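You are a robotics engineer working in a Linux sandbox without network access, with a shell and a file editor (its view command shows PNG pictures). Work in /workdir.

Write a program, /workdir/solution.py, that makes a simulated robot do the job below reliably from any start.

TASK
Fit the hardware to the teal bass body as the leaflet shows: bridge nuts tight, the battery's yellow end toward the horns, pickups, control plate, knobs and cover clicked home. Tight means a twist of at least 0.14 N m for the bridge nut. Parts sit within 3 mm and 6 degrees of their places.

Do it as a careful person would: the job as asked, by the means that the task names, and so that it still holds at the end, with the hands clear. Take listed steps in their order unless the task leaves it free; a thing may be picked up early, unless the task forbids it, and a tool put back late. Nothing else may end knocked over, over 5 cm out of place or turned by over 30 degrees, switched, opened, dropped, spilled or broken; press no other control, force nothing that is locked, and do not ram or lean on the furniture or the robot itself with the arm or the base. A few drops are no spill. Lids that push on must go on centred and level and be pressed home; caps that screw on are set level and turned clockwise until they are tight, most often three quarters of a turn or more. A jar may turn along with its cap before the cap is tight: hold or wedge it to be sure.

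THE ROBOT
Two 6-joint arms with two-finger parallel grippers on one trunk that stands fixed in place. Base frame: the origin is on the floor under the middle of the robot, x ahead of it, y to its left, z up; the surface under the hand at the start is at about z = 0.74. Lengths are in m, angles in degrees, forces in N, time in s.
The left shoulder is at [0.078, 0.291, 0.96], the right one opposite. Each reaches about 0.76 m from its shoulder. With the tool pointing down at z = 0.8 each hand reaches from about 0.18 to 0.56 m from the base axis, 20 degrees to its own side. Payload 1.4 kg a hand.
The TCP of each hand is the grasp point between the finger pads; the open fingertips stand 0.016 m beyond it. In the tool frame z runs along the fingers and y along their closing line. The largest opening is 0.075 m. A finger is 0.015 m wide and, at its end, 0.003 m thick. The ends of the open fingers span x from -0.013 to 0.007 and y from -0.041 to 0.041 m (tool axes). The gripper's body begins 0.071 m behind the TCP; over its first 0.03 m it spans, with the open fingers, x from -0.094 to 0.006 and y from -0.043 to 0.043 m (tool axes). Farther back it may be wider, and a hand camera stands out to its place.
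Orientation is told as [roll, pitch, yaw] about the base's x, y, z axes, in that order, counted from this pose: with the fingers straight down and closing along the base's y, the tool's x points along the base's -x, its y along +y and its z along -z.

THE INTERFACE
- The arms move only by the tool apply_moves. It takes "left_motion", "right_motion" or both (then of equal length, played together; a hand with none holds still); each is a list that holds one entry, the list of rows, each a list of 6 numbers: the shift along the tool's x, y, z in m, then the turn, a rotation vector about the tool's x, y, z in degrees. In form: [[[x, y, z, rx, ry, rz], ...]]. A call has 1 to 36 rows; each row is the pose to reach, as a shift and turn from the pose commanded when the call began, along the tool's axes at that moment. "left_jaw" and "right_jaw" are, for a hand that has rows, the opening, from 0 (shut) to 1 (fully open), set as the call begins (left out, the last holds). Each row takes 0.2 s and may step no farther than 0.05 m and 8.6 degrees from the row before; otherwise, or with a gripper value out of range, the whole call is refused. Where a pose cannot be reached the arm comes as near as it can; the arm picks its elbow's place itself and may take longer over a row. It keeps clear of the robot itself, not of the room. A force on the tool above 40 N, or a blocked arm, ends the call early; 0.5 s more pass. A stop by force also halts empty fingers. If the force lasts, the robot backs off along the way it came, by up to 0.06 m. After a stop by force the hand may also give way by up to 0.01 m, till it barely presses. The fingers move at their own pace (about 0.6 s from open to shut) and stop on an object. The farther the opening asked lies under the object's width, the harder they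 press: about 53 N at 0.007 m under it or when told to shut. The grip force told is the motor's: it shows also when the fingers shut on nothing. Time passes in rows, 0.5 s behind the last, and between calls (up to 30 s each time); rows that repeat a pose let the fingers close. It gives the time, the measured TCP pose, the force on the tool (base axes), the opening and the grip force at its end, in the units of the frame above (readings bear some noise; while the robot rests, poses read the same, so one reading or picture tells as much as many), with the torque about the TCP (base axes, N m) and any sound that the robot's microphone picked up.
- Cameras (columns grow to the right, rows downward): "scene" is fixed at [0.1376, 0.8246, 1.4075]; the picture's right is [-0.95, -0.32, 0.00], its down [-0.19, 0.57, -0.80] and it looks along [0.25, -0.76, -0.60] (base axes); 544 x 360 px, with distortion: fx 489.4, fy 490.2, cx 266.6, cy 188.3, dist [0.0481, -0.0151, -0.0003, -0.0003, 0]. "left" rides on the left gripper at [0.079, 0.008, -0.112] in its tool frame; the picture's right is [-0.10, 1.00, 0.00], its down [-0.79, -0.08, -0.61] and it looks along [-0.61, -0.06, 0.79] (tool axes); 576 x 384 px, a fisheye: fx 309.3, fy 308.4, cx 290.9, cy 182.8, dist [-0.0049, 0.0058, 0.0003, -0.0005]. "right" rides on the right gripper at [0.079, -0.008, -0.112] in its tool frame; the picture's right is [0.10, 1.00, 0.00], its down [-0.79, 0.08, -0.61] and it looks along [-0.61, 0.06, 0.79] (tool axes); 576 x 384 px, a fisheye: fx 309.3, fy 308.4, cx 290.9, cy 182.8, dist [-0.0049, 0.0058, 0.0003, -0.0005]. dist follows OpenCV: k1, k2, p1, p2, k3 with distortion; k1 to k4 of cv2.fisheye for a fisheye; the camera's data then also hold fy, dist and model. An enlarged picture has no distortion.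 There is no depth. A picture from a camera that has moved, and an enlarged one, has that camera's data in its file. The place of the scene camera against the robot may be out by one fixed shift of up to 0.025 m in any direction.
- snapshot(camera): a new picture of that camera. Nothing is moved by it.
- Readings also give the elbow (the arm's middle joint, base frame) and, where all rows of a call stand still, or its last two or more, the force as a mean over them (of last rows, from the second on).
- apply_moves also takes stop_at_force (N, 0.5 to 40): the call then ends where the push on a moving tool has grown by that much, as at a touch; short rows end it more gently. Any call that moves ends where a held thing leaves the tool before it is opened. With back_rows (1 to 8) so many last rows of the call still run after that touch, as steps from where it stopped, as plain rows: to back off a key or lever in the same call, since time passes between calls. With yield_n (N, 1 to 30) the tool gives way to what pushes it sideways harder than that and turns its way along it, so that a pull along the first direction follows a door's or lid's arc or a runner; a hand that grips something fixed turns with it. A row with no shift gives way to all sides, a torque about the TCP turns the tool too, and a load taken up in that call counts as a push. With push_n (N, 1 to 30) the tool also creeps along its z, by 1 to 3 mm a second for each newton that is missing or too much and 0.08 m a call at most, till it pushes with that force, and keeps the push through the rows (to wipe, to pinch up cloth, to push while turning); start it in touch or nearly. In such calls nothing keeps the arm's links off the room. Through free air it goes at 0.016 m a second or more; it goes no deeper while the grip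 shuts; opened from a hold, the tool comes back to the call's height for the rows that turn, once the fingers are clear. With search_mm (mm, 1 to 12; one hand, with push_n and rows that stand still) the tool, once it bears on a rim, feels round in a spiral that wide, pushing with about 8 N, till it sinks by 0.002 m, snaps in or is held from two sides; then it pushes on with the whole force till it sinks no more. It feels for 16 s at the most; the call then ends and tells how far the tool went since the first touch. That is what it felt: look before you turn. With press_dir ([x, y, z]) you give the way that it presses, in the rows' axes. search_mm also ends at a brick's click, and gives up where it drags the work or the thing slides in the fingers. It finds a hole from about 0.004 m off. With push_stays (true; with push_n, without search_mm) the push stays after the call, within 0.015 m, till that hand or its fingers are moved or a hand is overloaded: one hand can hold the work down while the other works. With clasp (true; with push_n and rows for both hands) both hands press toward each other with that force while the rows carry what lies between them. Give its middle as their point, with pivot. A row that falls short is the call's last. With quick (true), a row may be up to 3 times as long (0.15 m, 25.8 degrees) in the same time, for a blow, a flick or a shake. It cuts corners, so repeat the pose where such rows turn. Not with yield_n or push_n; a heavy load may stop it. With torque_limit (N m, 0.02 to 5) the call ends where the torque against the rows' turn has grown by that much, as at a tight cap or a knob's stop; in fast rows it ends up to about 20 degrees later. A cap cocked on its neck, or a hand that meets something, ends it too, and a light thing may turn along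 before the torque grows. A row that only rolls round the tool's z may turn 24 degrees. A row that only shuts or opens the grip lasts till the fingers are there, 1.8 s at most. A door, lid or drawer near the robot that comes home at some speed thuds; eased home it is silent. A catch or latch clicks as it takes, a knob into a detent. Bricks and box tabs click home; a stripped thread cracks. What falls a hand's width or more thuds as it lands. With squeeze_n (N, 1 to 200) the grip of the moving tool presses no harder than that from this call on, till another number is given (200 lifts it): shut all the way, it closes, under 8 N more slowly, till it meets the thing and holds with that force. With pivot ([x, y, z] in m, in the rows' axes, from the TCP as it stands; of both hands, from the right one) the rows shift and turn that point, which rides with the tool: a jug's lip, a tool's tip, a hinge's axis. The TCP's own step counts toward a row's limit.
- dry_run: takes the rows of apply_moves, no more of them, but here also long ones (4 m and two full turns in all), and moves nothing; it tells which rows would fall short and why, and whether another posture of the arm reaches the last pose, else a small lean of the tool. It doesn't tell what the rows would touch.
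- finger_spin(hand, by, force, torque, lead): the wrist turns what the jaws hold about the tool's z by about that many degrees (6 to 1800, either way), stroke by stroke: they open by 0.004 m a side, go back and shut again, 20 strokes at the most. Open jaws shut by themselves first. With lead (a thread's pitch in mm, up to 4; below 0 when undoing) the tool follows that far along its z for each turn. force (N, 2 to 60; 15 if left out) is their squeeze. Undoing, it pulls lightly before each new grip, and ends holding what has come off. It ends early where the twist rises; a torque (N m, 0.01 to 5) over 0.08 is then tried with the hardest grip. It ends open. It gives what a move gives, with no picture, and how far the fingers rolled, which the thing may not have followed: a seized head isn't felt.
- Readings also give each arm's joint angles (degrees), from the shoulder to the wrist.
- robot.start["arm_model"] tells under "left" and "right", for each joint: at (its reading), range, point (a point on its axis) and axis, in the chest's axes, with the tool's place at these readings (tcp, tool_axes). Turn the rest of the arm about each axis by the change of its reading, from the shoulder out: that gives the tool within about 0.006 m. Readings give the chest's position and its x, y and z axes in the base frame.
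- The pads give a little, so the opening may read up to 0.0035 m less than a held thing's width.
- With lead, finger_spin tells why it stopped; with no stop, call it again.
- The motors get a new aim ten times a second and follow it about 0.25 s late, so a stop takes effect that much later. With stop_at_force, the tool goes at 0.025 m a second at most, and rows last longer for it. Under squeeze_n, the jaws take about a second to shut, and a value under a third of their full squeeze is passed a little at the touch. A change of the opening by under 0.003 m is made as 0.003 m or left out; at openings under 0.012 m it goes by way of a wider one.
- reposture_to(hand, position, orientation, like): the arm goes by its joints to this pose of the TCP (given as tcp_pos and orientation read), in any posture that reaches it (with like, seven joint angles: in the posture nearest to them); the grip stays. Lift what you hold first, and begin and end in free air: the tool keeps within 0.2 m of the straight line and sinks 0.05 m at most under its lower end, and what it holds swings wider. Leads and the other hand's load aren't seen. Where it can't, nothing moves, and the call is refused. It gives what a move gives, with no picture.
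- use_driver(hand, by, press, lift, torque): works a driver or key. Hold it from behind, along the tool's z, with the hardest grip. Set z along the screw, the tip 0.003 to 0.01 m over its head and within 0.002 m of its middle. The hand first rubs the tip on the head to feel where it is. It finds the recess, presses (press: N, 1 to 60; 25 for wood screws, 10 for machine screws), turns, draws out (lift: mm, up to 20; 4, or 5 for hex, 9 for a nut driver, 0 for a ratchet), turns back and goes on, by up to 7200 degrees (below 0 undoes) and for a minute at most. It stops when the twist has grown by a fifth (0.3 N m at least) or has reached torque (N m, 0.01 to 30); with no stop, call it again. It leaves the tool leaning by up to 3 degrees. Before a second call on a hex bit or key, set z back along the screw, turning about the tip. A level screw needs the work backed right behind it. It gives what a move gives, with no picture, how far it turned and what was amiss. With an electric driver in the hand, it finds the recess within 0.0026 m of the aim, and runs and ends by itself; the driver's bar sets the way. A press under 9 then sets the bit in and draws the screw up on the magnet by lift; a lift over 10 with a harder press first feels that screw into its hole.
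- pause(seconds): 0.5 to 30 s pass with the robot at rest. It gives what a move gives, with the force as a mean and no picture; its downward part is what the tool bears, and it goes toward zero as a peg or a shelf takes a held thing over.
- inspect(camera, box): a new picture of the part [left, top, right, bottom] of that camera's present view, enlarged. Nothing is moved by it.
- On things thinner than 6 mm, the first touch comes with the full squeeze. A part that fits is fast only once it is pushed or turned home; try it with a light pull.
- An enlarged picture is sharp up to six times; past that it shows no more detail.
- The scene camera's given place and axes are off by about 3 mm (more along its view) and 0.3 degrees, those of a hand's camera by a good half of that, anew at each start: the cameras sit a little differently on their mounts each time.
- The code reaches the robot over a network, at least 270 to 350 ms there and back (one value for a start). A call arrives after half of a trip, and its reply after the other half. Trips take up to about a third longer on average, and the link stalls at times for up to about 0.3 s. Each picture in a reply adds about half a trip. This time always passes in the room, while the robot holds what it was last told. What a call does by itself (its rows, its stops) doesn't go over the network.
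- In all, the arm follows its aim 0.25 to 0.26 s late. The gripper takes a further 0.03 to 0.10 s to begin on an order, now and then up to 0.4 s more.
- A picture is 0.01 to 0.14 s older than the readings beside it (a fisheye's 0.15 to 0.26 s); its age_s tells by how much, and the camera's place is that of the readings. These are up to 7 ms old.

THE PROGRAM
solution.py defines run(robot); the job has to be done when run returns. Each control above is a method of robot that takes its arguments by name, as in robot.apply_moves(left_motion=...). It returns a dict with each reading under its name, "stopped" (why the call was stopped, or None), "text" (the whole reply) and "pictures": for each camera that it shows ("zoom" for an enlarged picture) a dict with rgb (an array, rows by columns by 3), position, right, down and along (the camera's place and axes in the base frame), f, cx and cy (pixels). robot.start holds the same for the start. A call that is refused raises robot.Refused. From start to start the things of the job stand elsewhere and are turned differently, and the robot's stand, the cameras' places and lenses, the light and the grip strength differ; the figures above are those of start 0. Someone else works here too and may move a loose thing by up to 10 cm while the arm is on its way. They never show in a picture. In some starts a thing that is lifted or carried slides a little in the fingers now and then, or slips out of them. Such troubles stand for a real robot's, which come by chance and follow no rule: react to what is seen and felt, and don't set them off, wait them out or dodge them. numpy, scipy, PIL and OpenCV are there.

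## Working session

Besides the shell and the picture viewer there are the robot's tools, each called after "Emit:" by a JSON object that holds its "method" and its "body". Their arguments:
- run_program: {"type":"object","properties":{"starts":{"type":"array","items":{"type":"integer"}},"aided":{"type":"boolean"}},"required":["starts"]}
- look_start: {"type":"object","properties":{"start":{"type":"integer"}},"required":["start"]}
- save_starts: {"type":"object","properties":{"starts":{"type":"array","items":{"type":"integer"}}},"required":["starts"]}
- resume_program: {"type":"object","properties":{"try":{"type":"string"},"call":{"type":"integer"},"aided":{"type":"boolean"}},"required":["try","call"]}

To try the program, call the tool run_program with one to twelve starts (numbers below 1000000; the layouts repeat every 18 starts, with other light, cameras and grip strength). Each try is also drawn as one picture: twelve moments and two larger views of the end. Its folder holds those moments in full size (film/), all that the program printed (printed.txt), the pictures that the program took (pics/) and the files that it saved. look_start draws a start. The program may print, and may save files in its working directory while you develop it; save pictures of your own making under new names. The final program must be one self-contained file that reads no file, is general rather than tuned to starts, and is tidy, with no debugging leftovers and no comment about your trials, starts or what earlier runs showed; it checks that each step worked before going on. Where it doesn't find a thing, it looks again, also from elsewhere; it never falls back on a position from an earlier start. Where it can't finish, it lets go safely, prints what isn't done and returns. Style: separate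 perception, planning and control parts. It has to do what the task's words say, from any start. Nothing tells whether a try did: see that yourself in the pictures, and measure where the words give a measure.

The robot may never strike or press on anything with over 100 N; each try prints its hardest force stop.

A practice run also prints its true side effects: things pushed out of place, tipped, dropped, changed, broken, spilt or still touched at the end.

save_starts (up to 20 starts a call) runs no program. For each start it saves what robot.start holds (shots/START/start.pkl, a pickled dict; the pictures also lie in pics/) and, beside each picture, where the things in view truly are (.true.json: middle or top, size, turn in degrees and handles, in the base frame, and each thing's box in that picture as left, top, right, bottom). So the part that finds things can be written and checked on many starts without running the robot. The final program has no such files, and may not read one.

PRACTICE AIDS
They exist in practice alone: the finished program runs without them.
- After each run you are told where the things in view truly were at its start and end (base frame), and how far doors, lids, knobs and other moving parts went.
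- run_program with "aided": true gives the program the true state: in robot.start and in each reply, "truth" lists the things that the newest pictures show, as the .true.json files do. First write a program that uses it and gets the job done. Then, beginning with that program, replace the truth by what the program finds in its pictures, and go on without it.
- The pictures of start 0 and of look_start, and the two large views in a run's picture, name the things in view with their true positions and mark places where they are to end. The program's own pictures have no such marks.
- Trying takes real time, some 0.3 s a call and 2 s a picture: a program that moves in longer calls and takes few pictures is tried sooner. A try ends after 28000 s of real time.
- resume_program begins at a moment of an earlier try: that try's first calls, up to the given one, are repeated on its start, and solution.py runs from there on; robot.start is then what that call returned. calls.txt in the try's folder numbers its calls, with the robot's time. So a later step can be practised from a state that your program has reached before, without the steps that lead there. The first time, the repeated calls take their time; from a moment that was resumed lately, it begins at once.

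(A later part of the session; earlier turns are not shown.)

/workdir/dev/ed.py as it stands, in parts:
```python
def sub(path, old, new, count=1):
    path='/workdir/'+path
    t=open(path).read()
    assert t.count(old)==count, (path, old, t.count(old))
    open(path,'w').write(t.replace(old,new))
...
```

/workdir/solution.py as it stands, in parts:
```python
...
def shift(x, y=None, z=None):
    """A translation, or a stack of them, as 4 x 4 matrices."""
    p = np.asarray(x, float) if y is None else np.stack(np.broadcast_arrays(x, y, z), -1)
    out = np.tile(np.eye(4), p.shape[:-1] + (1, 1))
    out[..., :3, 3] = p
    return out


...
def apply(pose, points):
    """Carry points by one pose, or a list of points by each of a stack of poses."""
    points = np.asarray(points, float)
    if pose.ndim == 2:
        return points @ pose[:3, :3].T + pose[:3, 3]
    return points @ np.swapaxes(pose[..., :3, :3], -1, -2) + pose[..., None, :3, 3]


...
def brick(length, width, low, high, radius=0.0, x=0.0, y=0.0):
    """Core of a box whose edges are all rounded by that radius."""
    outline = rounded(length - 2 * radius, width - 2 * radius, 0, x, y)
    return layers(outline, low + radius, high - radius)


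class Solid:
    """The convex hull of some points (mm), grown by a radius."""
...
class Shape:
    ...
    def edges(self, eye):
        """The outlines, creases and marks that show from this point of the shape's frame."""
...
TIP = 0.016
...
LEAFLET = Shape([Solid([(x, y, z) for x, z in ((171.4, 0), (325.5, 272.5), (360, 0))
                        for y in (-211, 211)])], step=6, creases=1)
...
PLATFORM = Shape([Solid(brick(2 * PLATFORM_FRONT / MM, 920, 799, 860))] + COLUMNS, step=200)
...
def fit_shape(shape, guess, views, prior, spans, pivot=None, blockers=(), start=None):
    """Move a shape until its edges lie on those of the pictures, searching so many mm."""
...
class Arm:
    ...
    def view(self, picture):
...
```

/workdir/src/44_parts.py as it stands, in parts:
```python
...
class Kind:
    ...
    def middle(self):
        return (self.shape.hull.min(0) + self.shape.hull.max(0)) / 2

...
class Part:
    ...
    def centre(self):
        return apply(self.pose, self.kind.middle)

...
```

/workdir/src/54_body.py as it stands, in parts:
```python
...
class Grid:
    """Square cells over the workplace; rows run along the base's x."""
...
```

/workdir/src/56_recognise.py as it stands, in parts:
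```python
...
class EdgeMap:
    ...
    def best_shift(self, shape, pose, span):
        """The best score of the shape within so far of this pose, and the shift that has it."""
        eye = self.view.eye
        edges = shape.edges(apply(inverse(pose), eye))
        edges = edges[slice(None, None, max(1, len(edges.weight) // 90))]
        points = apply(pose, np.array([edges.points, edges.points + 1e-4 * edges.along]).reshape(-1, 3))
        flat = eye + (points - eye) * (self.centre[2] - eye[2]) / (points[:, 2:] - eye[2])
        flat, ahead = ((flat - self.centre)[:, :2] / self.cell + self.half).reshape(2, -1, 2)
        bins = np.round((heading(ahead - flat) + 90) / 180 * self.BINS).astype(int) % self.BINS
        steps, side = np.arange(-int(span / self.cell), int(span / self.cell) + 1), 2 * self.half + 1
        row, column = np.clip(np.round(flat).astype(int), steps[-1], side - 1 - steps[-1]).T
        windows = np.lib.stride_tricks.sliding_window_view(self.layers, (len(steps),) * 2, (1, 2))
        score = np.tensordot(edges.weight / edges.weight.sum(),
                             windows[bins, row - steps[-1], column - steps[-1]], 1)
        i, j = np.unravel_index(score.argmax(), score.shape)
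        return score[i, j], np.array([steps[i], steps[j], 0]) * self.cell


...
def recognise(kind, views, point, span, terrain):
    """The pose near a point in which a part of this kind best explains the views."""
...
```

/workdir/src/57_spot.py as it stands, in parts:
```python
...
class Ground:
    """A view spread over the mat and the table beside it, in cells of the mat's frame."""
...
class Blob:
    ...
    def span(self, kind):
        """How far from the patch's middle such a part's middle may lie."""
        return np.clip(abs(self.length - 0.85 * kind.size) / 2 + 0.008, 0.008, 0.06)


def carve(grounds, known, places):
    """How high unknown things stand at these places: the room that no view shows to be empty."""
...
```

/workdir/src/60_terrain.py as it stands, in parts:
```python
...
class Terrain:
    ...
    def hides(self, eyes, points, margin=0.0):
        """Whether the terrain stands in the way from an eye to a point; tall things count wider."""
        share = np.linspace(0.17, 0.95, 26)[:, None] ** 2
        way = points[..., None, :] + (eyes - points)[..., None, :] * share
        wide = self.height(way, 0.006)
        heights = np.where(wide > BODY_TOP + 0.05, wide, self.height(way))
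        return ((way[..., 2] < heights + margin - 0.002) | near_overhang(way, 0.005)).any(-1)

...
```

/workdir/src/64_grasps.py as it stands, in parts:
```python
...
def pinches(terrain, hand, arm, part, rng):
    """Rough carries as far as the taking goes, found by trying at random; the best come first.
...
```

```bash
cd /workdir && cat src/60_terrain.py src/64_grasps.py
```

```text
# ======================================================================================
# Planning: room for the arm
# ======================================================================================

def from_platform(points):
    """How far each point is from the robot's platform."""
    box = PLATFORM.solids[0].corners
    return np.linalg.norm(points - np.clip(points, box.min(0), box.max(0)), axis=-1)


def near_overhang(points, radius):
    """Which points are within that radius of the platform's front, which overhangs the table."""
    near = np.abs(points[..., 0] - PLATFORM_FRONT + 0.01) < 0.01 + radius
    near[near] = from_platform(points[near]) < radius
    return near


class Terrain:
    """The height of what stands in each cell of the workplace, and tool poses that fared ill."""

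    GRID = Grid(0.002)

    def __init__(self, heights, shunned=()):
        self.heights, self.shunned, self.cache = heights, shunned, {}

    @classmethod
    def flat(cls, height):
        return cls(np.full(cls.GRID.shape, height, np.float32))

    @classmethod
    def around(cls, mat, body, brink):
        """The table, the mat, the leaflet, the robot's platform and the bare body."""
        ground = cls.flat(TABLE_TOP).plus([(MAT, mat), (LEAFLET, mat), (SURROUNDINGS, mat),
                                           (PLATFORM_CORE, np.eye(4))])
        off_table = cls.GRID.points(0)[..., 0] < brink - 0.004
        ground.heights[off_table & (ground.heights < MAT_TOP)] = 0.6
        along = unit(np.gradient(BODY_OUTLINE, axis=0))
        outline = BODY_OUTLINE + BODY_FILLET * along[:, ::-1] * [1, -1]
        for points, depth in [(outline, 0)] + [(c, 0.01) for c in CAVITIES + [NECK_POCKET]]:
            cls.GRID.fill(ground.heights, apply(body, layers(points, 0) * MM), body[2, 3] - depth)
        return ground.plus([(BODY, body)])

    def plus(self, placed):
        """This terrain with some shapes standing in it."""
        heights, grid = self.heights.copy(), self.GRID
        for shape, pose in placed:
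            for solid in shape.solids:
                corners, pad = apply(pose, solid.corners), solid.radius + grid.cell
                (x0, y0), (x1, y1) = (grid.index(p) for p in (corners.min(0) - pad,
                                                              corners.max(0) + pad))
                places = grid.place(np.stack(np.mgrid[x0:x1 + 1, y0:y1 + 1], -1))
                planes = solid.planes @ inverse(pose)
                rise = np.where(np.abs(planes[:, 2]) < 1e-6, 1e-6, planes[:, 2])
                spare = 0.4 * grid.cell * np.linalg.norm(planes[:, :2], axis=1)
                levels = (spare - planes[:, 3] - places @ planes[:, :2].T) / rise
                top = np.where(rise > 0, levels, np.inf).min(-1)
                inside = top >= np.where(rise < 0, levels, -np.inf).max(-1)
                patch = heights[x0:x1 + 1, y0:y1 + 1]
                patch[inside] = np.maximum(patch, top)[inside]
        return Terrain(heights, self.shunned)

    def height(self, points, radius=0.0):
        """The greatest height within that radius of each point."""
        cells = round(radius / self.GRID.cell)
        if cells not in self.cache:
            pool = 1 if cells < 5 else 2 if cells < 12 else 4
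            heights = cv2.dilate(self.heights, np.ones((pool, pool), np.uint8), anchor=(0, 0))
            disc = cv2.getStructuringElement(cv2.MORPH_ELLIPSE, (2 * (cells // pool) + 1,) * 2)
            self.cache[cells] = Grid(pool * self.GRID.cell), cv2.dilate(heights[::pool, ::pool], disc)
        grid, heights = self.cache[cells]
        return heights[grid.index(points)]

    def clears(self, points, radius, rise=None):
        """Whether all points of each set keep that far from the terrain, sideways and upward."""
        above = points[..., 2] - self.height(points, radius) > (radius if rise is None else rise)
        return (above & ~near_overhang(points, radius)).all(-1)

    def hides(self, eyes, points, margin=0.0):
        """Whether the terrain stands in the way from an eye to a point; tall things count wider."""
        share = np.linspace(0.17, 0.95, 26)[:, None] ** 2
        way = points[..., None, :] + (eyes - points)[..., None, :] * share
        wide = self.height(way, 0.006)
        heights = np.where(wide > BODY_TOP + 0.05, wide, self.height(way))
        return ((way[..., 2] < heights + margin - 0.002) | near_overhang(way, 0.005)).any(-1)

    def level_room(self, height):
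        """For each cell, how far the ground around it stays level at that height."""
        even = (np.abs(self.heights - height) < 0.001).astype(np.uint8)
        return cv2.distanceTransform(even, cv2.DIST_L2, 5) * self.GRID.cell


def dotted(corners, spacing):
    """Points along a line through these corners (mm)."""
    return MM * np.vstack([np.linspace(a, b, 2 + int(np.linalg.norm(np.subtract(b, a)) / spacing))
                           for a, b in zip(corners, corners[1:])])


FINGER_END = np.vstack([dotted([(7, top, -10), (7, tip, 16), (-7, tip, 16), (-25, top, -10)], 4)
                        for tip, top in ((0, 0), (2.4, 6.8))]
                       + [dotted([(0, 3, 12), (-9, 6.8, -10)], 5)])
FINGER_ROOT = np.vstack([dotted([(7, y2, -60), (7, y1, -27), (7, y0, -12), (-27, y0, -12),
                                 (-41, y1, -27), (-70, y2, -41), (-95, y2, -44)], 9)
                         for y0, y1, y2 in ((0, 1, 3), (7, 13.5, 24))])
HAND_BLOCK = np.vstack([dotted([(7, 45, z), (7, -45, z), (-95, -45, z), (-95, 45, z), (7, 45, z)],
                               14) for z in (-60, -82)])
CAMERA_STALK = dotted([(85, 0, -121), (0, 0, -125)], 20)
HAND_MOTOR = dotted([(-44, 0, -105), (-44, 0, -180)], 25)
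FINGER_GUARD = dotted([(7, 2, 14), (7, 5, -10), (6, 25, -55), (6, 25, -70), (-92, 25, -70),
                       (-92, 25, -55), (-25, 5, -10), (-7, 2, 14)], 6)
CAMERA_GUARD = apply(shift(0.085, 0, -0.125) @ turn(Y, -37.6),
                     np.array(list(product((-1, 0, 1), repeat=3))) * (15, 9, 11) * MM)


def finger_points(tools, points, opening):
    half = np.asarray(opening, float).reshape(-1, 1, 1) / 2 * tools[:, None, :3, 1]
    return np.concatenate([apply(tools, points) + half,
                           apply(tools, points * [1, -1, 1]) - half], 1)


def hand_fits(terrain, tools, opening, margin=0.0):
    """Whether the hand is clear at each of these poses; the fingertips may come very near."""
    opening = np.broadcast_to(opening, len(tools))
    fits = np.ones(len(tools), bool)
    for points, on_finger, radius, rise in (
            (CAMERA_STALK, False, 0.02, 0.02), (HAND_MOTOR, False, 0.038, 0.035),
            (FINGER_END, True, 0.002, 0.0012), (FINGER_ROOT, True, 0.006, 0.004),
            (HAND_BLOCK, False, 0.008, 0.006)):
        placed = (finger_points(tools[fits], points, opening[fits]) if on_finger
                  else apply(tools[fits], points))
        fits[fits] = terrain.clears(placed, radius + margin, rise + margin)
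    return fits


def allowed(arm, q, opening, margin=0.0):
    """Whether the robot, which goes by its readings, lets the hand so near to its own body."""
    tools = arm.ideal.forward(arm.reading(q))
    hand = np.concatenate([finger_points(tools, FINGER_GUARD, np.maximum(opening, 0.034)),
                           apply(tools, CAMERA_GUARD + 0.008 * arm.side * Y)], 1)
    aside, above = np.linalg.norm((hand - arm.base)[..., :2], axis=2), hand[..., 2] - 1.0
    from_column = np.hypot((aside - 0.068).clip(0), above.clip(0))
    return np.minimum(from_platform(hand), from_column).min(1) > 0.005 + margin


def arm_fits(terrain, arm, q, opening, margin=0.0, load=None, slack=2):
    """Whether the arm can stand at each of these true angles, clear of everything."""
    fits = arm.slack(q) > slack
    elbow, wrist, palm, tools = arm.links(q[fits])
    share = np.linspace(0, 1, 6)[:, None]
    fore = wrist[:, None, :3, 3] * (1 - share) + elbow[:, None, :3, 3] * share
    motor = apply(palm, np.array([(-0.065, 0, 0), (-0.03, 0, 0), (0, 0, -0.035)]))
    free = terrain.clears(np.concatenate([fore, motor], 1), 0.038 + margin)
    upper = elbow[:, None, :3, 3] * share + arm.base * (1 - share)
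    outliers = apply(tools, np.array([CAMERA_STALK[0], (0, 0, 0), (-0.09, 0, -0.06)]))
    free &= np.linalg.norm(upper[:, :, None] - outliers[:, None], axis=-1).min((1, 2)) > 0.08
    if load is not None:
        free &= terrain.clears(apply(tools, load), 0.004 + margin, margin)
    opening = np.broadcast_to(opening, len(q))
    free[free] = hand_fits(terrain, tools[free], opening[fits][free], margin)
    fits[fits] = free
    fits[fits] = allowed(arm, q[fits], opening[fits], min(margin / 3, 0.004))
    return fits


def can_press(arm, tools, points, force=27):
    """Whether the robot would let its arm aim far enough beyond each pose to press that hard."""
    q = arm.pressing(tools, points, force)
    return (arm.slack(q) > 2) & allowed(arm, q, 0.04, 0.002)


def between(first, last, step=2.0):
    return np.linspace(first, last, 2 + int(np.abs(last - first).max() / step))


def plan_route(terrain, arm, start, goal, opening, load=None, margin=0.012):
    """Angles by which the arm passes from start to goal; near a tight end it may come closer."""
    def fits(q, margin):
        return arm_fits(terrain, arm, q, opening, margin, load, -9).all()

    ends = np.array([start, goal])
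    rooms = [next((room for room in (margin, margin / 2) if fits(end[None], room)), 0)
             for end in ends]

    def free(first, last):
        q = between(first, last, 1.2)
        away = np.abs(q - ends[:, None]).max(2)
        nearest, away = away.argmin(0), away.min(0)
        return fits(q[away > 8], margin) and all(
            fits(q[(nearest == k) & (away <= 8) & (away > (0 if room else 2))], 0.6 * room)
            for k, room in enumerate(rooms))

    if free(start, goal):
        return [start, goal]
    rng = np.random.default_rng(0)
    stops = []
    for end, q in zip(arm.forward(ends), ends):
        inward = unit((arm.base - end[:3, 3]) * [1, 1, 0])
        moves = np.array([up * Z + back * inward for up in (0.03, 0.06, 0.1, 0.15)
                          for back in (0, 0.05, -0.05)])
        moves = np.vstack([moves, -np.outer((0.04, 0.08), end[:3, 2])])
        raised = arm.solve(shift(moves) @ end)
        stops.append([q] + [r for r in raised[arm_fits(terrain, arm, raised, opening, margin, load)]
                            if free(q, r)])
    ways = [[start, a, b, goal] for a in stops[0] for b in stops[1]]
    for spread in (0, 15, 30):
        if spread:
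            ways = [[start, a, (a + b) / 2 + rng.normal([0, -10, 0, 0, 0, 0], spread), b, goal]
                    for a, b in ([some[rng.integers(len(some))] for some in stops]
                                 for _ in range(120))]
        for way in sorted(ways, key=lambda way: np.linalg.norm(np.diff(way, axis=0), axis=1).sum()):
            if all(free(a, b) for a, b in zip(way[1:-2], way[2:-1])):
                return way
    return None


def travel(first, last):
    return np.abs((last - first) * [1, 1, 1, 0.7, 0.7, 0.4]).max(-1) / 100


def in_sight(terrain, arm, lens, q, targets):
    """Which targets the open hand's camera shows at each of these angles, and the rays to it.

    The lens is a view of that camera, placed in the tool's frame.
    """
    tools = arm.forward(q)
    pixels = lens.project(apply(inverse(tools), targets))
    shown = ((pixels > 12) & (pixels < lens.size - 12)).all(-1)
    column, row = np.clip(pixels, 0, lens.size - 1).astype(int).transpose(2, 0, 1)
    eyes = apply(tools, lens.eye[None])
    return shown & lens.clear()[row, column] & ~terrain.hides(eyes, targets[None]), eyes - targets


def sight_options(terrain, arm, lens, targets, distances, margin, rng, count=2500):
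    """Random postures that aim the hand's camera at the targets, and what each shows of them."""
    aims = targets[rng.integers(len(targets), size=(3, count))].mean(0)
    lean = turn(Z, rng.uniform(0, 360, count)) @ turn(X, 50 * np.sqrt(rng.random(count)))
    aside = turn(Y, rng.normal(0, 8, count)) @ turn(X, rng.uniform(-20, -6, count))
    cameras = (shift(aims) @ lean @ shift(0, 0, rng.uniform(*distances, count)) @ DOWN
               @ turn(Z, rng.uniform(0, 360, count)) @ aside)
    q = arm.solve(cameras @ inverse(lens.pose))
    q = q[(arm.slack(q) > 6) & arm_fits(terrain, arm, q, OPEN, margin)][:400]
    return q, *in_sight(terrain, arm, lens, q, targets)


def vantage(terrain, arm, lens, q, targets, rng):
    """If the targets are hidden at these angles, the nearest ones at which they show."""
    if terrain.hides(apply(arm.forward(q), lens.eye), targets).mean() < 0.2:
        return None
    tries = q + rng.normal(size=(8000, 6)) * rng.uniform(2, 20, (8000, 1))
    tries = tries[(arm.slack(tries) > 4) & arm_fits(terrain, arm, tries, OPEN, 0.012)]
    shown, rays = in_sight(terrain, arm, lens, tries, targets)
    costs = (np.linalg.norm(tries - q, axis=1) + 150 * (1 - shown.mean(1))
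             + 200 * np.linalg.norm(rays[:, 0], axis=1))
    return tries[costs.argmin()] if len(tries) else None


# ======================================================================================
# Planning: grasps, and the way of a part to its seat
# ======================================================================================

PAD = MM * np.array([(x, 0, z) for z in np.arange(14, -11, -1.3)
                     for x in np.arange(6.5, -6.9 - 0.715 * (15 - z), -1.3)])
HOVER, WIDE, NARROW, RELEASE = 0.035, 0.011, 0.006, 0.005
OUT_OF_BOUNDS = 20


@dataclass
class Grasps:
    """Poses of the tool in a part's frame, the widths that they hold and how poorly."""
    tool: np.ndarray
    width: np.ndarray
    cost: np.ndarray


@cache
def grasps_of(kind):
    rows = []
    for line, width, points in kind.grips:
        asides = (0, -4, 4) if kind.size < 0.04 else (0,)
        for side, point, bite, aside in product((1, -1), points, (0.5, 3.5, 7, 12), asides):
            start = np.roll(line, 1)
            tools = (frame(np.cross(side * line, start), side * line, start, np.array(point) * MM)
                     @ turn(Y, np.arange(0, 360, 7.5)) @ shift(aside * MM, 0, bite * MM - TIP))
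            touch = kind.shape.depth(finger_points(tools, PAD, (width - 1.4) * MM)) > 0
            touch = touch.reshape(len(tools), 2, -1)
            count = touch.sum(2)
            middle = touch @ PAD / np.maximum(count, 1)[..., None]
            spread = np.sqrt((touch * ((PAD - middle[:, :, None]) ** 2).sum(-1)).sum(2)
                             / np.maximum(count, 1)).min(1)
            weight = apply(inverse(tools), kind.middle[None])[:, 0]
            lever = np.linalg.norm((weight - middle.mean(1))[:, ::2], axis=1)
            hand = np.concatenate([apply(tools, HAND_BLOCK)] + [
                finger_points(tools, np.vstack([FINGER_END, FINGER_ROOT]), (width + more) * MM)
                for more in (1, 9)], 1)
< truncated lines 294-367 >
...there.

    It can be set down somewhat tipped about the closing line, as long as it falls onto that face.
    """

    def __init__(self, kind, up):
        grasps, hull = grasps_of(kind), kind.shape.hull - kind.middle
        self.pose = lay_down(kind, swing(up, Z), np.zeros(3))
        ground = Terrain.flat(0)
        self.take_cost, self.take = best_stances(ground, None, kind, self.pose, WIDE)

        def heights(attitudes):
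            return -(attitudes[..., 2, :3] @ hull.T).min(-1)

        tips = np.arange(1, 46.0)
        rising = np.diff(heights(turn(np.array([X, -X, Y, -Y])[:, None], tips) @ self.pose)) > 0
        self.unsteadiness = 0.0 if kind.round else 12 / (1 + np.cumprod(rising, 1).sum(1).min())
        tools = self.pose @ kind.twins[:, None] @ grasps.tool
        poses = self.pose @ kind.twins[(10 * np.abs(tools[..., 2, 1]) + tools[..., 2, 2]).argmin(0)]
        lines, costs, tools = (poses @ grasps.tool)[:, :3, 1], [], []
        for tip in (0, -4, 4, -8, 8, -15, 15):
            far, farther = (heights(turn(lines, share * tip) @ poses) for share in (2, 2.2))
            tipped = spin(turn(lines, tip) @ poses)
            tools.append(shift(0, 0, heights(tipped)) @ tipped @ shift(-kind.middle) @ grasps.tool)
            cost = stance_costs(ground, None, tools[-1], grasps.width + WIDE) + abs(tip) / 10
            costs.append(np.where(farther >= far, cost + self.unsteadiness, np.inf))
        self.put_cost, self.put = cheapest(np.array(costs), np.array(tools))


@cache
def rests_of(kind):
    return [Rest(kind, up) for up in kind.faces]


def resting_places(terrain, kind, pose, count=4):
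    """Frames in which the part, posed so, lies well supported and clear of everything.

    For each heading there are some on either side of the mat and some on the body, spread out,
    with much room about them and in easy reach.
    """
    skin = apply(pose, np.vstack([kind.shape.hull, kind.shape.skin]))
    feet = skin[skin[:, 2] < 0.001] * 1.1 + 0.003 * unit(skin[skin[:, 2] < 0.001])
    places = []
    for height, sides in ((MAT_TOP, (1, -1)), (BODY_TOP, (0,))):
        room = terrain.level_room(height)[::6, ::6]
        spots, room = Terrain.GRID.points(height)[::6, ::6][room > 0.016], room[room > 0.016]
        worth = np.minimum(room, 0.06) - 0.15 * np.hypot(spots[:, 0] - 0.38, 0.4 * spots[:, 1])
        for tries in shift(spots) @ turns(24)[:, None]:
            fits = (terrain.height(apply(tries, skin[::3]), 0.01) < height + 0.001).all(1)
            fits[fits] = (terrain.height(apply(tries[fits], feet)) > height - 0.001).all(1)
            for side in sides:
                left = fits & (side * spots[:, 1] >= 0)
                for _ in range(count):
                    if left.any():
                        best = np.flatnonzero(left)[worth[left].argmax()]
                        left &= np.linalg.norm(spots - spots[best], axis=1) > 0.06
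                        places.append(tries[best])
    return np.array(places).reshape(-1, 4, 4)


@dataclass
class Carry:
    """Take a part with the tool at one pose and bring it to another, where it then lies so.

    The risk is that of the taking. A rough carry only pinches the part, whatever its faces.
    """
    cost: float
    risk: float
    hand: str
    grasp: np.ndarray
    width: float
    opening: float
    pick: np.ndarray
    place: np.ndarray
    rest: np.ndarray = None
    rough: bool = False


def flattened(kind, pose):
    """The rotation that would put a part onto the face that it is nearest to lying on."""
    ups = (pose @ kind.twins)[:, :3, :3] @ np.transpose(kind.faces)
    return swing(max(np.swapaxes(ups, 1, 2).reshape(-1, 3), key=lambda up: up[2]), Z)


def pick_stances(terrain, arm, part):
    """For each grasp of a part as it lies: the least cost, the tool's pose and the opening."""
    grasps = grasps_of(part.kind)
    openings = np.minimum(grasps.width + [[WIDE], [NARROW]], OPEN)
    costs, tools = map(np.array, zip(*(
        best_stances(terrain, arm, part.kind, part.pose, opening - grasps.width)
        for opening in openings)))
    costs = costs + grasps.cost + [[0], [1]]
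    return *cheapest(costs, tools), cheapest(costs, openings)[1]


def seat_stances(terrain, arm, kind, seat):
    """For each grasp, the cost of putting the part into its seat, and the tool's pose when home."""
    raised = shift(0, 0, kind.let_go * MM)
    costs, tools = best_stances(terrain, arm, kind, raised @ seat, RELEASE)
    tools, fits = inverse(raised) @ tools, np.isfinite(costs)
    costs[fits] += 0.4 * ~hand_fits(terrain, tools[fits], grasps_of(kind).width[fits] + RELEASE)
    if kind.clicks:
        points = np.tile(apply(seat, kind.middle), (fits.sum(), 1))
        costs[fits] += 0.4 * ~can_press(arm, tools[fits], points)
    slant = angle(apply(tools, CAMERA_STALK[:1])[:, 0] - seat[:3, 3], Z)
    costs += (np.maximum(slant - 42, 0) / 12) ** 2 + (grasps_of(kind).width > 0.055)
    return 1.5 * costs, tools


def plan_carry(terrain, arms, part, seat, extra=3.0, choice=24):
    """The first carry on the part's best way to its seat; each further one costs so much extra.

    Where no grasp serves both ends, the part is set down in between, to be taken anew.
    """
    kind, grasps, hands = part.kind, grasps_of(part.kind), list(arms)
    seat_cost, seat_tool = map(np.array, zip(*(seat_stances(terrain, arms[hand], kind, seat)
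                                               for hand in hands)))
    pick_cost, pick_tool, opening = map(np.array, zip(*(
        pick_stances(terrain, arms[hand], part) for hand in hands)))

    def carry(cost, h, g, place, rest=None):
        return Carry(cost, pick_cost[h, g], hands[h], grasps.tool[g], grasps.width[g],
                     opening[h, g], pick_tool[h, g], place, rest)

    def shortlist(costs):
        order = np.argsort(costs, axis=1)[:, :choice]
        return [(h, row[np.isfinite(costs[h, row])]) for h, row in enumerate(order)]

    if not np.isfinite(pick_cost.min() + seat_cost.min()):
        return None
    h, g = np.unravel_index((pick_cost + seat_cost).argmin(), pick_cost.shape)
    best = carry((pick_cost + seat_cost)[h, g], h, g, seat_tool[h, g])
    if best.cost <= pick_cost.min() + seat_cost.min() + extra + 1:
        return best

    rests, onward = rests_of(kind), seat_cost
    for _ in range(3):
        for rest in rests:
            remaining = (rest.take_cost + grasps.cost + onward).min() + extra
            onward = np.minimum(onward, rest.put_cost + remaining + 2)
    for rest in rests:
        places = resting_places(terrain, kind, rest.pose)
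        second = np.full(len(places), np.inf)
        for h, gs in shortlist(rest.take_cost + grasps.cost + onward):
            costs = stance_costs(terrain, arms[hands[h]], places[:, None] @ rest.take[gs],
                                 grasps.width[gs] + WIDE) + grasps.cost[gs] + onward[h, gs]
            second = np.minimum(second, costs.min(1, initial=np.inf) + extra)
        unmoved = (np.linalg.norm((places[:, :3, 3] - part.centre)[:, :2], axis=1) / 0.08
                   + kind.turn_between(places @ rest.pose, part.pose) / 60)
        second += 3 * np.exp(-unmoved ** 2)
        places, second = places[np.isfinite(second)], second[np.isfinite(second)]
        for h, gs in shortlist(pick_cost + rest.put_cost):
            tools = places[:, None] @ rest.put[gs]
            costs = (stance_costs(terrain, arms[hands[h]], tools, grasps.width[gs] + WIDE)
                     + pick_cost[h, gs] + rest.put_cost[gs] - lean_costs(rest.put[gs])
                     + second[:, None])
            if costs.size and costs.min() < best.cost:
                n, k = np.unravel_index(costs.argmin(), costs.shape)
                best = carry(costs[n, k], h, gs[k], tools[n, k], places[n] @ rest.pose)
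    return best if np.isfinite(best.cost) else None


def pinch_contacts(part, tools):
    """For pads that close on a part from each pose: the middle, the width and how poor the hold."""
    points = np.vstack([part.kind.shape.point, part.kind.shape.skin])
    local = (inverse(tools) @ part.pose).astype(np.float32)
    x, y, z = np.moveaxis(apply(local, points[::1 + len(points) // 500].astype(np.float32)), -1, 0)
    inside = np.minimum(np.minimum(0.015 - z, 0.007 - x), 0.81 * (x + 0.0176 - 0.715 * z))
    sides = [[np.where(inside > rim, side * y, -1).max(1) for side in (1, -1)]
             for rim in (0, -0.0025, 0.0025)]
    width, loose, tight = np.sum(sides, 1)
    touches = [(inside > 0) & (side * y > far[:, None] - 0.0012)
               for side, far in zip((1, -1), sides[0])]
    one, other = (np.stack([(touch * x).sum(1), (touch * z).sum(1)], -1)
                  / np.maximum(touch.sum(1), 1)[:, None] for touch in touches)
    skew = np.linalg.norm(one - other, axis=1) / np.maximum(width, MM)
    weight = apply(local, part.kind.middle[None])[:, 0, ::2]
    cost = ((loose - tight) / 0.003 + (skew / 0.35) ** 2
            + np.linalg.norm((one + other) / 2 - weight, axis=1) / 0.008)
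    return (sides[0][0] - sides[0][1]) / 2, width + MM, np.where(width > 0.008, cost, np.inf)


def lenient_costs(terrain, arm, tools, openings):
    """Stance costs that grow with how far a pose would have to go up and ahead to be feasible."""
    costs = np.full(len(tools), np.inf)
    for leeway in (0, 1.5, 3, 6, 12):
        left = np.isinf(costs)
        costs[left] = OUT_OF_BOUNDS * leeway + stance_costs(
            terrain, arm, shift(leeway * MM * (X + Z)) @ tools[left], openings[left])
    return costs


def pinches(terrain, hand, arm, part, rng):
    """Rough carries as far as the taking goes, found by trying at random; the best come first.

    A try is a yaw, roll and pitch, a shift aside and inward, and the room at each finger (mm).
    """
    low, high = np.array([(-999, -35, -60, -8, -8, 3, 3), (999, 35, 60, 14, 12, 10, 10)])
    tries = rng.uniform(low, high, (40000, 7))
    tries[:, 1:3] *= rng.random((len(tries), 2)) ** 0.7
    around = terrain.plus([(part.kind.shape, part.pose)])
    for scatter in (1.0, 0.8, 0.6, 0.4, 0.0):
        yaw, roll, pitch, aside, bite = tries.T[:5]
        tools = (shift(part.centre) @ turn(Z, yaw) @ turn(X, roll) @ turn(Y, pitch) @ DOWN
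                 @ shift(aside * MM, 0, bite * MM - TIP))
        keep = arm.slack(arm.solve(tools)) > 3
        tries, tools, room = tries[keep], tools[keep], tries[keep, 5:] * MM
        if not keep.any():
            return []
        middle, width, risks = map(np.concatenate, zip(*(
            pinch_contacts(part, batch) for batch in np.array_split(tools, 10))))
        tools, openings = tools @ shift(0, middle, 0), width + room.sum(1)
        picks = tools @ shift(0, (room[:, 0] - room[:, 1]) / 2, 0)
        risks = np.where((risks < 5) & (openings < OPEN), risks + 1 + 0.002 * (1 / room).sum(1),
                         np.inf)
        keep = np.isfinite(risks)
        risks[keep] += lenient_costs(around, arm, picks[keep], openings[keep])
        best = [k for k in np.argsort(risks)[:40] if np.isfinite(risks[k])]
        if not best:
            return []
        tries = np.repeat(tries[best], 4000 // len(best), 0)
        tries = np.clip(tries + scatter * rng.normal(0, (8, 4, 5, 2, 1.5, 1.5, 1.5), tries.shape),
                        low, high)
    return [Carry(risks[k], risks[k], hand, inverse(part.pose) @ tools[k], width[k], openings[k],
                  picks[k], None, rough=True) for k in best[:10] if risks[k] < OUT_OF_BOUNDS]


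def plan_pinch(terrain, arms, part, rng):
    """A rough carry that sets a part which lies awkwardly down in the open, as it lay."""
    kind = part.kind
    options = [carry for hand, arm in arms.items() for carry in pinches(terrain, hand, arm, part, rng)]
    lying = lay_down(kind, flattened(kind, part.pose) @ spin(part.pose), np.zeros(3))
    places = resting_places(terrain, kind, lying)
    foot = shift(*-part.centre[:2], -part.hull[:, 2].min()) @ part.pose
    for carry, drop in product(sorted(options, key=lambda carry: carry.risk), (0.001, 0.005, 0.01)):
        tools = places @ shift(0, 0, drop) @ foot @ carry.grasp
        costs = stance_costs(terrain, arms[carry.hand], tools, min(carry.width + WIDE, OPEN))
        if np.isfinite(costs).any():
            return replace(carry, place=tools[costs.argmin()], rest=places[costs.argmin()] @ lying)
    return None


def fingertips_at(points):
    """Poses of the tool in which the closed fingers touch down on one of the points, and on which."""
    leans = (turns(24)[:, None] @ turn(Y, np.arange(-60, 46, 7.5)) @ DOWN).reshape(-1, 4, 4)
    tools = shift(points)[:, None] @ leans @ shift(0.007 * np.sign(leans[:, 2, 0].round(2)), 0, -TIP)
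    return tools.reshape(-1, 4, 4), np.repeat(points, len(leans), 0)


@dataclass
class Drag:
    """Press on a point of a part with the tool at this pose, and slide both by the move."""
    risk: float
    hand: str
    pick: np.ndarray
    point: np.ndarray
    move: np.ndarray
    opening: float = 0.024


def plan_drag(terrain, arms, part):
    """The best drag of a part over even ground to where it can be taken."""
    kind, best = part.kind, None
    tops = part.centre + 0.004 * np.array([0 * X, X, -X, Y, -Y])
    tops[:, 2] = terrain.plus([(kind.shape, part.pose)]).height(tops)
    tools, tops = fingertips_at(tops)
    stances = {hand: stance_costs(terrain, arm, shift(0, 0, MM) @ tools, Drag.opening)
               + np.linalg.norm((tops - part.centre)[:, :2], axis=1) / 0.004
               for hand, arm in arms.items()}
    skin, floor = apply(part.pose, kind.shape.skin), part.hull[:, 2].min()
    sunk = np.maximum(terrain.height(skin) - skin[:, 2], 0)
    for direction in turns(16)[:, :3, 0]:
        for length in np.arange(0.005, 0.121, 0.005):
            move = length * direction
            ring = part.centre + move + layers(circle(0.012, sides=8), 0)
            if ((terrain.height(skin + move) - skin[:, 2] > sunk.max() + 0.002).any()
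                    or (terrain.height(ring) < floor - 0.003).any()):
                break
            if round(length / 0.005) not in (3, 6, 10, 16, 24):
                continue
            moved = Part(kind, lay_down(kind, flattened(kind, part.pose) @ spin(part.pose),
                                        np.r_[(part.centre + move)[:2], floor]))
            after = min(pick_stances(terrain, arm, moved)[0].min() for arm in arms.values())
            for hand, costs in stances.items():
                keep = np.flatnonzero(np.isfinite(costs) & np.isfinite(after))
                ways = shift(np.outer((0.33, 0.67, 1), move) + MM * Z)[:, None] @ tools[keep]
                risks = np.maximum(stance_costs(terrain, arms[hand], ways, 0.0).max(0), costs[keep])
                risks += after + 3 + length / 0.1
                if len(keep) and risks.min() < (best.risk if best else np.inf):
                    k = keep[risks.argmin()]
                    best = Drag(risks.min(), hand, tools[k], tops[k], move)
    return best
```

```bash
cd /workdir && grep -n '.\{101,\}' src/*.py | cut -c1-220
```

```text
src/44_parts.py:126:    [(Y, 17, [(-1, 0, z) for z in (5, 13, 21)]), (X, 48, [(0, 0, 19.25), (0, 0, 6.75)]), (Z, 26, [(-1, 0, 13)])],
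src/44_parts.py:130:    Shape([Solid(brick(63, 31.5, 0, 8), "black"), Solid(brick(63.2, 31.7, 8, 12.1, 1.1), "black", 1.1)],
src/54_body.py:109:    seen, near = np.pad(seen, half), np.linalg.norm(grid.points(0) - guess[:3, 3] * [1, 1, 0], axis=2)
src/56_recognise.py:41:        points = apply(pose, np.array([edges.points, edges.points + 1e-4 * edges.along]).reshape(-1, 3))
src/56_recognise.py:45:        steps, side = np.arange(-int(span / self.cell), int(span / self.cell) + 1), 2 * self.half + 1
src/56_recognise.py:93:            aimed = shift(edges.centre + ray * (middle[2] - edges.centre[2]) / ray[2] - middle) @ pose
src/56_recognise.py:217:            self.pose, self.poses = self.pose @ aliases[best], [p @ aliases[best] for p in self.poses]
src/57_spot.py:67:        hidden = LEAFLET.hides(eye, coarse, 0.008) | PLATFORM.hides(view.eye, apply(mat, coarse), 0.006)
src/60_terrain.py:69:            self.cache[cells] = Grid(pool * self.GRID.cell), cv2.dilate(heights[::pool, ::pool], disc)
src/64_grasps.py:342:    options = [carry for hand, arm in arms.items() for carry in pinches(terrain, hand, arm, part, rng)]
src/64_grasps.py:355:    """Poses of the tool in which the closed fingers touch down on one of the points, and on which."""
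src/64_grasps.py:357:    tools = shift(points)[:, None] @ leans @ shift(0.007 * np.sign(leans[:, 2, 0].round(2)), 0, -TIP)
src/76_bench.py:271:                        found.append(recognise(kind, [view], patch.point, patch.span(kind), terrain))
src/76_bench.py:311:        heights = carve([Ground(view, self.mat, self.body, self.brink) for view in views], self.loose, places)
src/80_handling.py:52:        fit = fit_shape(self.kind.shape, pose, [view], prior, (2, 1.5, 1, 0.7, 0.5), pivot, blockers)
```

```bash
cd /workdir/dev && cat > /tmp/e3.py <<'EOF'
from ed import *
sub('src/44_parts.py','''(X, 48, [(0, 0, 19.25), (0, 0, 6.75)]), (Z, 26, [(-1, 0, 13)])],''','''(X, 48, [(0, 0, 19.25), (0, 0, 6.75)]),
     (Z, 26, [(-1, 0, 13)])],''')
sub('src/44_parts.py','''"black"), Solid(brick(63.2,''','''"black"),
           Solid(brick(63.2,''')
sub('src/54_body.py','''    seen, near = np.pad(seen, half), np.linalg.norm(''','''    seen = np.pad(seen, half)
    near = np.linalg.norm(''')
sub('src/56_recognise.py','''        points = apply(pose, np.array([edges.points, edges.points + 1e-4 * edges.along]).reshape(-1, 3))''','''        points = apply(pose, np.vstack([edges.points, edges.points + 1e-4 * edges.along]))''')
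sub('src/56_recognise.py','''        steps, side = np.arange(-int(span / self.cell), int(span / self.cell) + 1), 2 * self.half + 1''','''        reach, side = int(span / self.cell), 2 * self.half + 1
        steps = np.arange(-reach, reach + 1)''')
sub('src/56_recognise.py','''steps[-1], side - 1 - steps[-1]).T''','''reach, side - 1 - reach).T''')
sub('src/56_recognise.py','''row - steps[-1], column - steps[-1]], 1)''','''row - reach, column - reach], 1)''')
sub('src/56_recognise.py','''            aimed = shift(edges.centre + ray * (middle[2] - edges.centre[2]) / ray[2] - middle) @ pose''','''            on_ray = edges.centre + ray * (middle[2] - edges.centre[2]) / ray[2]
            aimed = shift(on_ray - middle) @ pose''')
sub('src/56_recognise.py','''            self.pose, self.poses = self.pose @ aliases[best], [p @ aliases[best] for p in self.poses]''','''            self.pose = self.pose @ aliases[best]
            self.poses = [pose @ aliases[best] for pose in self.poses]''')
sub('src/57_spot.py','''        hidden = LEAFLET.hides(eye, coarse, 0.008) | PLATFORM.hides(view.eye, apply(mat, coarse), 0.006)''','''        hidden = (LEAFLET.hides(eye, coarse, 0.008)
                  | PLATFORM.hides(view.eye, apply(mat, coarse), 0.006))''')
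sub('src/60_terrain.py','''            self.cache[cells] = Grid(pool * self.GRID.cell), cv2.dilate(heights[::pool, ::pool], disc)''','''            self.cache[cells] = (Grid(pool * self.GRID.cell),
                                 cv2.dilate(heights[::pool, ::pool], disc))''')
sub('src/64_grasps.py','''    options = [carry for hand, arm in arms.items() for carry in pinches(terrain, hand, arm, part, rng)]''','''    options = [carry for hand, arm in arms.items()
               for carry in pinches(terrain, hand, arm, part, rng)]''')
sub('src/64_grasps.py','''"""Poses of the tool in which the closed fingers touch down on one of the points, and on which."""''','''"""Poses of the tool that set the closed fingers down on one of the points, and on which."""''')
sub('src/64_grasps.py','''    tools = shift(points)[:, None] @ leans @ shift(0.007 * np.sign(leans[:, 2, 0].round(2)), 0, -TIP)''','''    corner = shift(0.007 * np.sign(leans[:, 2, 0].round(2)), 0, -TIP)
    tools = shift(points)[:, None] @ leans @ corner''')
sub('src/76_bench.py','''                        found.append(recognise(kind, [view], patch.point, patch.span(kind), terrain))''','''                        found.append(recognise(kind, [view], patch.point, patch.span(kind),
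                                               terrain))''')
sub('src/76_bench.py','''        heights = carve([Ground(view, self.mat, self.body, self.brink) for view in views], self.loose, places)''','''        grounds = [Ground(view, self.mat, self.body, self.brink) for view in views]
        heights = carve(grounds, self.loose, places)''')
sub('src/80_handling.py','''        fit = fit_shape(self.kind.shape, pose, [view], prior, (2, 1.5, 1, 0.7, 0.5), pivot, blockers)''','''        fit = fit_shape(self.kind.shape, pose, [view], prior, (2, 1.5, 1, 0.7, 0.5), pivot,
                        blockers)''')
EOF
PYTHONPATH=. python3 /tmp/e3.py; cd /workdir; python3 dev/build.py; python3 dev/names.py; cd dev; export OMP_NUM_THREADS=1; timeout 500 python3 pl3.py 1 2>&1 | tail -25; cd ..; python3 dev/build.py d_base.py d_log.py d_run.py; wc solution.py
```

```text
undefined {}
unused []
unused attrs []
long []
1* 45s: battery c[ 623 -469] T176: r23/2.2 w63 -48>37 B, l14/1.9 w63 -52>30 M, r8/2.0 w63 -30>-30 (7s)
  3441  19505 170522 solution.py
```

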